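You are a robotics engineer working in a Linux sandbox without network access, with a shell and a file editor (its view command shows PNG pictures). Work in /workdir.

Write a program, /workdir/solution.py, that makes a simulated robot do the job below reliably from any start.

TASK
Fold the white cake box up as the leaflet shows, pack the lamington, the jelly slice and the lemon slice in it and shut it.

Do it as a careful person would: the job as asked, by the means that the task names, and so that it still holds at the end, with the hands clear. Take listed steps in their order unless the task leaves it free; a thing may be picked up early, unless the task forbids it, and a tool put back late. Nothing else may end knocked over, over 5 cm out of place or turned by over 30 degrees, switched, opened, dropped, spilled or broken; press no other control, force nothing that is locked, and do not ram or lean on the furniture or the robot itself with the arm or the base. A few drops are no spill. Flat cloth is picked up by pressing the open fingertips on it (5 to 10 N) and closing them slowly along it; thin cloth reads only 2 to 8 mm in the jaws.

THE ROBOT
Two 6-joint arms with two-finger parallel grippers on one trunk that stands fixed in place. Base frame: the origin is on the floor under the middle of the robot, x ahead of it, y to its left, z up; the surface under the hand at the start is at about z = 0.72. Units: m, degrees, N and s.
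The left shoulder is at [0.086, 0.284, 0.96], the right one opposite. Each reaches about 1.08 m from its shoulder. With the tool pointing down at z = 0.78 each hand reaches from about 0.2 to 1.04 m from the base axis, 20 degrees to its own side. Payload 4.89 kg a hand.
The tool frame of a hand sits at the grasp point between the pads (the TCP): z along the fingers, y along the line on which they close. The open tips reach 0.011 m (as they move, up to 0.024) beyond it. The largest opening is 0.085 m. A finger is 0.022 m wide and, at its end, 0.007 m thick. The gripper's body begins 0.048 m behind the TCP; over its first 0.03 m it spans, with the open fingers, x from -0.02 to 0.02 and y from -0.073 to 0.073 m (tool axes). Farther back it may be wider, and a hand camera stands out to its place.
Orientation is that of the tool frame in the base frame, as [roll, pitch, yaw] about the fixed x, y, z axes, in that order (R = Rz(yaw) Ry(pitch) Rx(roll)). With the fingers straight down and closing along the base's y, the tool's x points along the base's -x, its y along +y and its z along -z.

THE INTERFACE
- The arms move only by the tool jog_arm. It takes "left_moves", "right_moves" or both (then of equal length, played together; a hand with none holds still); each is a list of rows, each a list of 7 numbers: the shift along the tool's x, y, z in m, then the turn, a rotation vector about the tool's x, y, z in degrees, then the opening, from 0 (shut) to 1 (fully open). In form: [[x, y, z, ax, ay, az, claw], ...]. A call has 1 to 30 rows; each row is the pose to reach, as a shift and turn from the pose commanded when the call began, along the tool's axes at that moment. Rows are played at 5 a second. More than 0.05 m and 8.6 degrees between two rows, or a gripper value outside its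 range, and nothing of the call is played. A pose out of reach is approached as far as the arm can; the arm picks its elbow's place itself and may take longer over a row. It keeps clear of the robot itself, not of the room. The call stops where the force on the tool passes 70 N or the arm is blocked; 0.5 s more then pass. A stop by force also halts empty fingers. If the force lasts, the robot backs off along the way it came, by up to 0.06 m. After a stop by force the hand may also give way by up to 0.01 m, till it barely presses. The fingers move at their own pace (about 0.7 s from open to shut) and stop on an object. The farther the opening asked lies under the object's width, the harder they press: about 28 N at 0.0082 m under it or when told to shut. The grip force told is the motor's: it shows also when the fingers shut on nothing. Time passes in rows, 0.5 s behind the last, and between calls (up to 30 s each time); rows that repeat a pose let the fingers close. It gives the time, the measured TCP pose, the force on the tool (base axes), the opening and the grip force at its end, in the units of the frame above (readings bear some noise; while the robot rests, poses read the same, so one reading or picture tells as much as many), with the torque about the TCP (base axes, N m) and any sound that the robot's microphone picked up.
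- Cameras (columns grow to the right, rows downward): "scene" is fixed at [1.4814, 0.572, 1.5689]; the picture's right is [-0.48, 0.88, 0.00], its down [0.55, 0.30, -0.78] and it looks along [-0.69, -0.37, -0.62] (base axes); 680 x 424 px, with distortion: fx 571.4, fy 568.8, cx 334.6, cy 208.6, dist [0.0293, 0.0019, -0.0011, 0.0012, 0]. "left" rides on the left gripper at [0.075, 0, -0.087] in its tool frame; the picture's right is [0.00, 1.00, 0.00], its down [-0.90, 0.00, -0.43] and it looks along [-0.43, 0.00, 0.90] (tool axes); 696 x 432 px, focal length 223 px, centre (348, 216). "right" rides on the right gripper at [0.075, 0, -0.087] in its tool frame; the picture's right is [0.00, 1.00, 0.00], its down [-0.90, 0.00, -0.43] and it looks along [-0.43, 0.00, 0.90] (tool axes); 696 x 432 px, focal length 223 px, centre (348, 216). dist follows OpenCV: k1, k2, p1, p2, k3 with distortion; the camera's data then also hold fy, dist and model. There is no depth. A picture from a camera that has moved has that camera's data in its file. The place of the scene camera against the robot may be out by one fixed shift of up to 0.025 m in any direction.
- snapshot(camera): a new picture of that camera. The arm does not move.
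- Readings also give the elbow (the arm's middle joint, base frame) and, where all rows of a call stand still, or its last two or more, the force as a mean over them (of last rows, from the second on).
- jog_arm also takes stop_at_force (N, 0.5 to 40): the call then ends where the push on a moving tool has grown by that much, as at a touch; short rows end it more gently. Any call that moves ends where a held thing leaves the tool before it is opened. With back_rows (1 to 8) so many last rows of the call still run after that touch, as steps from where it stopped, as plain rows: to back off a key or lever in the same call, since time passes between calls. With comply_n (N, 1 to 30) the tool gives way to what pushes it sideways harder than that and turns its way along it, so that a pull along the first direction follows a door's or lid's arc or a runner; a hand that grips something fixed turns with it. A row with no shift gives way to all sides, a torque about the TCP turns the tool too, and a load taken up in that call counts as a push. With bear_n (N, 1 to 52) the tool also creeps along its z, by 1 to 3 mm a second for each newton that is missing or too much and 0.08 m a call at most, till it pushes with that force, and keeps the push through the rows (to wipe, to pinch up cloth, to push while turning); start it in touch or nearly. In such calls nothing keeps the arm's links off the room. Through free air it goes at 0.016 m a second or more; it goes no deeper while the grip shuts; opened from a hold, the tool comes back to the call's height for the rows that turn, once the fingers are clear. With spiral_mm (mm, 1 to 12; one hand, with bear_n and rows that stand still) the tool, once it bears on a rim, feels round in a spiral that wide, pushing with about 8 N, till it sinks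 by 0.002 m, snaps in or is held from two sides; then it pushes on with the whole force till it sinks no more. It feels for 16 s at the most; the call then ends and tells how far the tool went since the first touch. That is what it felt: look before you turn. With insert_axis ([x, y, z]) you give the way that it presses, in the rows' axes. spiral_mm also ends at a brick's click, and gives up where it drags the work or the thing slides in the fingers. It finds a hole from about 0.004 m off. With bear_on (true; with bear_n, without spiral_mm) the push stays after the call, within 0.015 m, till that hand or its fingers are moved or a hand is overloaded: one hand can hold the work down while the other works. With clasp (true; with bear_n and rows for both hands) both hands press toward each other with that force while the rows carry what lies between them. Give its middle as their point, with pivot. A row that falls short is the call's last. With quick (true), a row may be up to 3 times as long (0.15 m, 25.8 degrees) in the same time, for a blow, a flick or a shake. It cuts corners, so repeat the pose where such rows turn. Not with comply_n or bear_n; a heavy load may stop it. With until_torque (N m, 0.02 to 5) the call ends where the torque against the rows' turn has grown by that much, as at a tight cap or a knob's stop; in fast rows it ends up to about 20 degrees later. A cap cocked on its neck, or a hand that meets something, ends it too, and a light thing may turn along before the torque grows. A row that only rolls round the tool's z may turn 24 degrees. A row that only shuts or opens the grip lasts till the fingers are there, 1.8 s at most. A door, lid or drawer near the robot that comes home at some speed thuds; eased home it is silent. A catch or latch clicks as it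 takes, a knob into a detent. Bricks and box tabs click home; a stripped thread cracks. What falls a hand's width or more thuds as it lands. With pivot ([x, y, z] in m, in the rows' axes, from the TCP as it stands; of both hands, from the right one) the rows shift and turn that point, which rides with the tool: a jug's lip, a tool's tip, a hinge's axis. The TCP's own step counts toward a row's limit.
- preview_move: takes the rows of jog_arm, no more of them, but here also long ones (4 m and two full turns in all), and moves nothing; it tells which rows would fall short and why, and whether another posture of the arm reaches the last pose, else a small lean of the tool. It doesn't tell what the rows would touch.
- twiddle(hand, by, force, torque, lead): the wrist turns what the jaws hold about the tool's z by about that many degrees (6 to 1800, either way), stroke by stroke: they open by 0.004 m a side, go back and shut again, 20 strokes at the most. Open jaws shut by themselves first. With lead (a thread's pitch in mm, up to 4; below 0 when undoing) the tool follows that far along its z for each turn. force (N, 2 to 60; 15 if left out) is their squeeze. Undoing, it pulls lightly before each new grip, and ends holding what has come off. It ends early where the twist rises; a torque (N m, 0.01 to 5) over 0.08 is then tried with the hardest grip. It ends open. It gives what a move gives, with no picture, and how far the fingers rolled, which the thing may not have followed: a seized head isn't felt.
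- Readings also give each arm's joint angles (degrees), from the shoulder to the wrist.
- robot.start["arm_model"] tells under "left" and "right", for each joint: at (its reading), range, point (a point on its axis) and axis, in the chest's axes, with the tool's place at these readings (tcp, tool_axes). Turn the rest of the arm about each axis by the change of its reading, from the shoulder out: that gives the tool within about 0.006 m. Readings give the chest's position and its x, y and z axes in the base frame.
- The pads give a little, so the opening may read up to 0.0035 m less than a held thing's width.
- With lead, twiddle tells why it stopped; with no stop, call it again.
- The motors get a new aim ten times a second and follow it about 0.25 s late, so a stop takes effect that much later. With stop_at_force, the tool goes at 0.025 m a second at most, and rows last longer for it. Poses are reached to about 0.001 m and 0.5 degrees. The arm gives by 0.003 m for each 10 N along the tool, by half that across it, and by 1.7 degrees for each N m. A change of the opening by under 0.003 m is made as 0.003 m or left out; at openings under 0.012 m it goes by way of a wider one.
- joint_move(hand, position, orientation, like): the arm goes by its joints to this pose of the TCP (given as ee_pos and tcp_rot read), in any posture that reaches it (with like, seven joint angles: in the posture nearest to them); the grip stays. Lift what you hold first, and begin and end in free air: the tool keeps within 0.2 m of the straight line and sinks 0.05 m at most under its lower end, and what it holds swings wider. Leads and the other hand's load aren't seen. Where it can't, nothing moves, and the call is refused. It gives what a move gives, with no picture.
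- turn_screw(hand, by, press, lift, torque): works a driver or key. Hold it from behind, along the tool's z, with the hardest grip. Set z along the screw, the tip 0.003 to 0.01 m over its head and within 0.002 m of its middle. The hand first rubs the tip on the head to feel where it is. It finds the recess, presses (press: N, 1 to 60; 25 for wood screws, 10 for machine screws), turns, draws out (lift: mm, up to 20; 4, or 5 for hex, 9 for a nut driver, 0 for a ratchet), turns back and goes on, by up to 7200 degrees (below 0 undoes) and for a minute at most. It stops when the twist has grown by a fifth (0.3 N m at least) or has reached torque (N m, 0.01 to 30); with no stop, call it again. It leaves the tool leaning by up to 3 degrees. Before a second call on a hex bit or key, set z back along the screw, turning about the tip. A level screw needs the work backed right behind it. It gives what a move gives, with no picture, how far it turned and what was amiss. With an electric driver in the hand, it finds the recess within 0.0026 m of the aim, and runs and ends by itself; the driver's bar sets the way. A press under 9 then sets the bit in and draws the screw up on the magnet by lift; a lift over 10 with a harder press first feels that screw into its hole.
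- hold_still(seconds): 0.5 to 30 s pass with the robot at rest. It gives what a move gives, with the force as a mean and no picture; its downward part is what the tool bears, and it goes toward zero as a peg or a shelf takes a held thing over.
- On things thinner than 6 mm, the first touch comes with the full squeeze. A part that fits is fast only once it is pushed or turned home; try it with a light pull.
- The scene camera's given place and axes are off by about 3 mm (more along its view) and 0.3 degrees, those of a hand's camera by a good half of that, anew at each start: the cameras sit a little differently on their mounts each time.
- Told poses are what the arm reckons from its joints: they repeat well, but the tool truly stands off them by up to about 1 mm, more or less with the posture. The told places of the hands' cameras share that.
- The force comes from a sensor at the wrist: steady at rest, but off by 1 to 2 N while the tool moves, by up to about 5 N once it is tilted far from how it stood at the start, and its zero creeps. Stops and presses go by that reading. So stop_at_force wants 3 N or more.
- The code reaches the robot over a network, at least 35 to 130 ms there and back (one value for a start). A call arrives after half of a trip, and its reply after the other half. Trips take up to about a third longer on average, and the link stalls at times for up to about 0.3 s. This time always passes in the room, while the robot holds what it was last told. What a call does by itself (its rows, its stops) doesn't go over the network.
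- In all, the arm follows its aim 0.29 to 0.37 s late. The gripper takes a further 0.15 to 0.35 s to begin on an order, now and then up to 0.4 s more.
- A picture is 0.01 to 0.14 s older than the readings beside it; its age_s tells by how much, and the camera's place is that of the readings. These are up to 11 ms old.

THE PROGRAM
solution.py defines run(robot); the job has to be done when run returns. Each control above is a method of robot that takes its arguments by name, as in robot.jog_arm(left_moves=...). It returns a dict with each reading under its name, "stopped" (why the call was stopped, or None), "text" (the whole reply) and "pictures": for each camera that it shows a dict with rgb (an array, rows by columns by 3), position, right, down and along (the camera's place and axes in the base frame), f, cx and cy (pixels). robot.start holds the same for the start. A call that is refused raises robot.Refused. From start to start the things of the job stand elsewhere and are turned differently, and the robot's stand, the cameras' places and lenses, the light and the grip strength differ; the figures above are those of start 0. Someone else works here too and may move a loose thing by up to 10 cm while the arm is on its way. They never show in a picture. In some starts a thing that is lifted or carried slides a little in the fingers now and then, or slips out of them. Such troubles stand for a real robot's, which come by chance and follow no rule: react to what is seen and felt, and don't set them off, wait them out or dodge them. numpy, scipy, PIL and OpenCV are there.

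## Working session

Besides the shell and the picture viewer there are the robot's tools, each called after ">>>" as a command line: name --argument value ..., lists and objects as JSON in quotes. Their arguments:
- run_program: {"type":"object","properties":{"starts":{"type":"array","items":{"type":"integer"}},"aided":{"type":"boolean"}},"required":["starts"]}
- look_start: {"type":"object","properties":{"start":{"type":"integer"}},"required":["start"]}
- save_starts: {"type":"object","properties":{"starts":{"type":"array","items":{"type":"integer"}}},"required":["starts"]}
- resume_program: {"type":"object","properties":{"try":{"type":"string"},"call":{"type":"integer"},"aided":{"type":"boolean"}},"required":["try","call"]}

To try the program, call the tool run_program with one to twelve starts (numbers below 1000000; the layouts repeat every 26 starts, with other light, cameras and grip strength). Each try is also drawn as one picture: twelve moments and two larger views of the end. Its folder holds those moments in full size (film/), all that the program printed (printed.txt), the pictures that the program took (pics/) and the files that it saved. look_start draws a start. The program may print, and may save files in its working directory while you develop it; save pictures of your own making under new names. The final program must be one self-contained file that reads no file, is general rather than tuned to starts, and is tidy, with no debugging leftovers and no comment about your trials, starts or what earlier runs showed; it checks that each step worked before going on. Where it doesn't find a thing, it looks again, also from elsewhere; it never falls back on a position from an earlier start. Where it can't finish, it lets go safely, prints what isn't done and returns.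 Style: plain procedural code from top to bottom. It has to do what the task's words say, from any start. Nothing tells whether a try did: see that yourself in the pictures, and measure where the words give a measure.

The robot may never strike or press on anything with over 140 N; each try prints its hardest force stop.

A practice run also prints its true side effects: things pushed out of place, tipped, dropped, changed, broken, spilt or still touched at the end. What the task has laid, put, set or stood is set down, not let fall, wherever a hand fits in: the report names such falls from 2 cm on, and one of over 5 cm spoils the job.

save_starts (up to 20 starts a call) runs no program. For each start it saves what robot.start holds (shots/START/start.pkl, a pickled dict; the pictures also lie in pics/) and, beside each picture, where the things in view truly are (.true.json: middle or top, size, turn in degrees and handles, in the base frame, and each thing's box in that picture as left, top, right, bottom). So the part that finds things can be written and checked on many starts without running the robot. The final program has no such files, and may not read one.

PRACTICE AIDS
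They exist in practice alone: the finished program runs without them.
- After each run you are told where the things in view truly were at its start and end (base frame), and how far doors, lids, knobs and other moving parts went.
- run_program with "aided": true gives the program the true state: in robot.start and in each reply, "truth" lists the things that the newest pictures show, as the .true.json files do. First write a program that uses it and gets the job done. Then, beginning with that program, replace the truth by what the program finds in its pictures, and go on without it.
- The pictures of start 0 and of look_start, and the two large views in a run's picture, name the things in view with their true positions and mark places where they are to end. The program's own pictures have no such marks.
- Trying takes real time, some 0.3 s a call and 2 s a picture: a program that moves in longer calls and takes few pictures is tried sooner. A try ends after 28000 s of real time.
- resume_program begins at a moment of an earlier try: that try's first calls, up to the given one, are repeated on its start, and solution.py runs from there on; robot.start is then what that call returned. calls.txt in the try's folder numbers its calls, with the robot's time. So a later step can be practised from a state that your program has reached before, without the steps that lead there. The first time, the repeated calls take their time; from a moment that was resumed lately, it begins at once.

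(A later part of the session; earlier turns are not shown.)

```bash
cd /workdir && (OMP_NUM_THREADS=1 timeout 560 python3 fake.py 0 1 2 3 4 5 6 7 8 9 10 11 12 > tmp/fa.txt 2>&1 &  OMP_NUM_THREADS=1 timeout 560 python3 fake.py 13 14 15 16 18 19 20 21 22 23 24 25 > tmp/fb.txt 2>&1; wait); sleep 5; cut -c1-220 tmp/fa.txt tmp/fb.txt | tail -80
```

```text
   102 better place left front ear [744. -10. -73.] 11 of 11 131 (array([ 580.,    0., -133.]), 'left')
   481 lamington 21 right slot [ -33.   -0. -720.] lean 36 skew 0 tilt 0
   520 jelly slice 25 right slot [  32.  -31. -720.] lean -24 skew 0 tilt 0
   559 lemon slice 28 right slot [  32.   31. -720.] lean 18 skew 0 tilt 0
== 11 calls 226 pics 63 sim 654 cpu 26
   143 better place right front ear [ 766. -252.  104.] 10 of 10 11 (array([550.,   0., 104.]), 'left')
   499 lamington 26 left slot [ -33.   -0. -720.] lean 0 skew 0 tilt 0
   532 jelly slice 26 left slot [  32.  -31. -720.] lean 0 skew 0 tilt 0
   569 lemon slice 31 left slot [  32.   31. -720.] lean 0 skew 0 tilt 0
== 12 calls 252 pics 65 sim 742 cpu 41
   33 travel dip 5.3 3
   70 travel dip 5.3 3
   80 better place right side [630. 122.   8.] 11 of 12 153 (array([610., 160.,   8.]), 'left')
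   570 lamington 24 left slot [  29.   28. -720.] lean 12 skew 0 tilt 0
   603 jelly slice 25 left slot [ -36.   31. -720.] lean 12 skew 0 tilt 0
   638 lemon slice 29 left slot [ -36.  -31. -720.] lean 18 skew 0 tilt 0
   675 better place lid [610. 160.   8.] 1 of 1 2 (array([550.,  40.,   8.]), 'left')
== 13 calls 219 pics 63 sim 632 cpu 50
   101 better place left front ear [ 807. -226.   44.] 11 of 11 66 (array([670., -40., 104.]), 'left')
   484 lamington 24 left slot [  29.   28. -720.] lean -18 skew 0 tilt 0
   518 jelly slice 27 left slot [ -36.   31. -720.] lean 0 skew 0 tilt 0
   551 lemon slice 31 left slot [ -36.  -31. -720.] lean 0 skew 0 tilt 0
== 14 calls 233 pics 65 sim 686 cpu 82
   66 better place right side [680.  43. -13.] 11 of 12 153 (array([610.,  80.,  17.]), 'left')
   516 lamington 24 left slot [  29.  -28. -720.] lean 24 skew 0 tilt 0
   549 jelly slice 24 left slot [ -36.   31. -720.] lean 24 skew 0 tilt 0
   586 lemon slice 29 left slot [ -36.  -31. -720.] lean 24 skew 0 tilt 0
   622 better place lid [610.  80.  17.] 1 of 1 2 (array([550.,   0.,  17.]), 'left')
== 15 calls 230 pics 65 sim 664 cpu 69
   63 better place right side [ 834. -195.   65.] 6 of 12 157 (array([ 670., -200.,   50.]), 'left')
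   326 better place left wing [ 670. -200.   50.] 6 of 6 7 (array([610., -40., 110.]), 'left')
   510 lamington 26 left slot [ -33.    0. -720.] lean 0 skew 0 tilt 0
   549 jelly slice 26 left slot [  32.  -31. -720.] lean 0 skew 0 tilt 0
   588 lemon slice 31 left slot [  32.   31. -720.] lean 0 skew 0 tilt 0
== 16 calls 220 pics 63 sim 637 cpu 37
   419 better place back wall [671.  44. -30.] 3 of 3 9 (array([550.,   0., -75.]), 'left')
   478 lamington 11 left slot [  26.  -31. -720.] lean 0 skew 0 tilt 0
   511 jelly slice 11 left slot [  29.   34. -720.] lean -6 skew 0 tilt 0
   548 lemon slice 19 left slot [ -33.   34. -720.] lean -36 skew 20 tilt 0
== 18 calls 234 pics 67 sim 668 cpu 88
   62 better place right side [ 866. -181.   66.] 7 of 12 155 (array([ 700., -120.,  -54.]), 'right')
   369 better place right wing [ 700. -120.  -54.] 2 of 5 152 (array([ 790., -200.,  -54.]), 'left')
   452 better place back wall [ 790. -200.  -54.] 3 of 3 4 (array([610., -80., -84.]), 'left')
   508 lamington 25 left slot [  -2.   31. -720.] lean 0 skew 0 tilt 0
   543 jelly slice 26 left slot [ -33.  -34. -720.] lean 0 skew 0 tilt 0
   582 lemon slice 30 left slot [  29.  -34. -720.] lean 0 skew 0 tilt 0
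== 19 calls 223 pics 63 sim 645 cpu 49
   104 better place left front ear [ 765. -241.   45.] 11 of 11 56 (array([640., -80., 105.]), 'left')
   494 lamington 26 left slot [ -33.    0. -720.] lean 0 skew 0 tilt 0
   528 jelly slice 26 left slot [  32.  -31. -720.] lean 0 skew 0 tilt 0
   568 lemon slice 31 left slot [  32.   31. -720.] lean 0 skew 0 tilt 0
== 20 calls 211 pics 61 sim 612 cpu 32
   459 lamington 25 left slot [  29.   28. -720.] lean 18 skew 0 tilt 0
   492 jelly slice 26 left slot [ -36.   31. -720.] lean 12 skew 0 tilt 0
   526 lemon slice 31 right slot [ -36.  -31. -720.] lean 0 skew 0 tilt 0
== 21 calls 222 pics 63 sim 640 cpu 33
   465 lamington 26 left slot [  29.  -28. -720.] lean 0 skew 0 tilt 0
   499 jelly slice 26 left slot [ -36.   31. -720.] lean 0 skew 0 tilt 0
   534 lemon slice 31 left slot [ -36.  -31. -720.] lean 0 skew 0 tilt 0
   570 better place lid [ 700. -149.   74.] 1 of 1 2 (array([550.,   0.,  74.]), 'left')
== 22 calls 223 pics 61 sim 633 cpu 30
   470 lamington 1 right slot [  29.   28. -720.] lean 18 skew 0 tilt 0
   503 jelly slice 1 right slot [ -36.   31. -720.] lean -36 skew -30 tilt 0
   545 lemon slice 1 right slot [ -36.  -31. -720.] lean -6 skew -30 tilt 0
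== 23 calls 229 pics 63 sim 676 cpu 38
   442 better place back wall [650. 108.  32.] 3 of 3 35 (array([520.,   0., -88.]), 'left')
   509 lamington 0 left slot [  26.  -31. -720.] lean 24 skew 0 tilt 0
   543 jelly slice 0 left slot [  29.   34. -720.] lean 36 skew 0 tilt 0
   580 lemon slice 0 left slot [ -33.   34. -720.] lean 48 skew -20 tilt 6
== 24 calls 230 pics 65 sim 678 cpu 81
   73 better place right side [755.  82. -20.] 9 of 12 155 (array([550.,  80.,  40.]), 'left')
   463 better place back wall [550.  80.  40.] 3 of 3 26 (array([550.,   0., -80.]), 'left')
   520 lamington 16 left slot [ -33.    0. -720.] lean 42 skew -10 tilt 0
   556 jelly slice 20 left slot [  32.  -31. -720.] lean 36 skew 0 tilt 6
   591 lemon slice 27 left slot [  32.   31. -720.] lean 30 skew 0 tilt 0
== 25 calls 222 pics 63 sim 624 cpu 46
   373 better place flap [503.  59.  33.] 4 of 4 67 (array([610.,   0.,  18.]), 'left')
   465 lamington 17 left slot [ -33.   -0. -720.] lean 42 skew 0 tilt 0
   499 jelly slice 27 left slot [  32.  -31. -720.] lean 0 skew 0 tilt 0
   539 lemon slice 31 left slot [  32.   31. -720.] lean 0 skew 0 tilt 0
```

```bash
cd /workdir && grep -h -E "^==|Stopped|dip|Error|Trace" tmp/fa.txt tmp/fb.txt | cut -c1-150
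```

```text
== 0 calls 218 pics 61 sim 652 cpu 33
== 1 calls 218 pics 63 sim 621 cpu 74
== 2 calls 235 pics 65 sim 695 cpu 82
== 3 calls 228 pics 63 sim 655 cpu 84
== 4 calls 225 pics 63 sim 655 cpu 55
== 5 calls 208 pics 61 sim 589 cpu 31
== 6 calls 229 pics 65 sim 652 cpu 79
== 7 calls 238 pics 65 sim 710 cpu 67
   282 travel dip 5.4 6
== 8 calls 227 pics 63 sim 669 cpu 55
== 9 calls 219 pics 63 sim 634 cpu 47
== 10 calls 223 pics 63 sim 640 cpu 49
== 11 calls 226 pics 63 sim 654 cpu 26
== 12 calls 252 pics 65 sim 742 cpu 41
   33 travel dip 5.3 3
   70 travel dip 5.3 3
== 13 calls 219 pics 63 sim 632 cpu 50
== 14 calls 233 pics 65 sim 686 cpu 82
== 15 calls 230 pics 65 sim 664 cpu 69
== 16 calls 220 pics 63 sim 637 cpu 37
== 18 calls 234 pics 67 sim 668 cpu 88
== 19 calls 223 pics 63 sim 645 cpu 49
== 20 calls 211 pics 61 sim 612 cpu 32
== 21 calls 222 pics 63 sim 640 cpu 33
== 22 calls 223 pics 61 sim 633 cpu 30
== 23 calls 229 pics 63 sim 676 cpu 38
== 24 calls 230 pics 65 sim 678 cpu 81
== 25 calls 222 pics 63 sim 624 cpu 46
```

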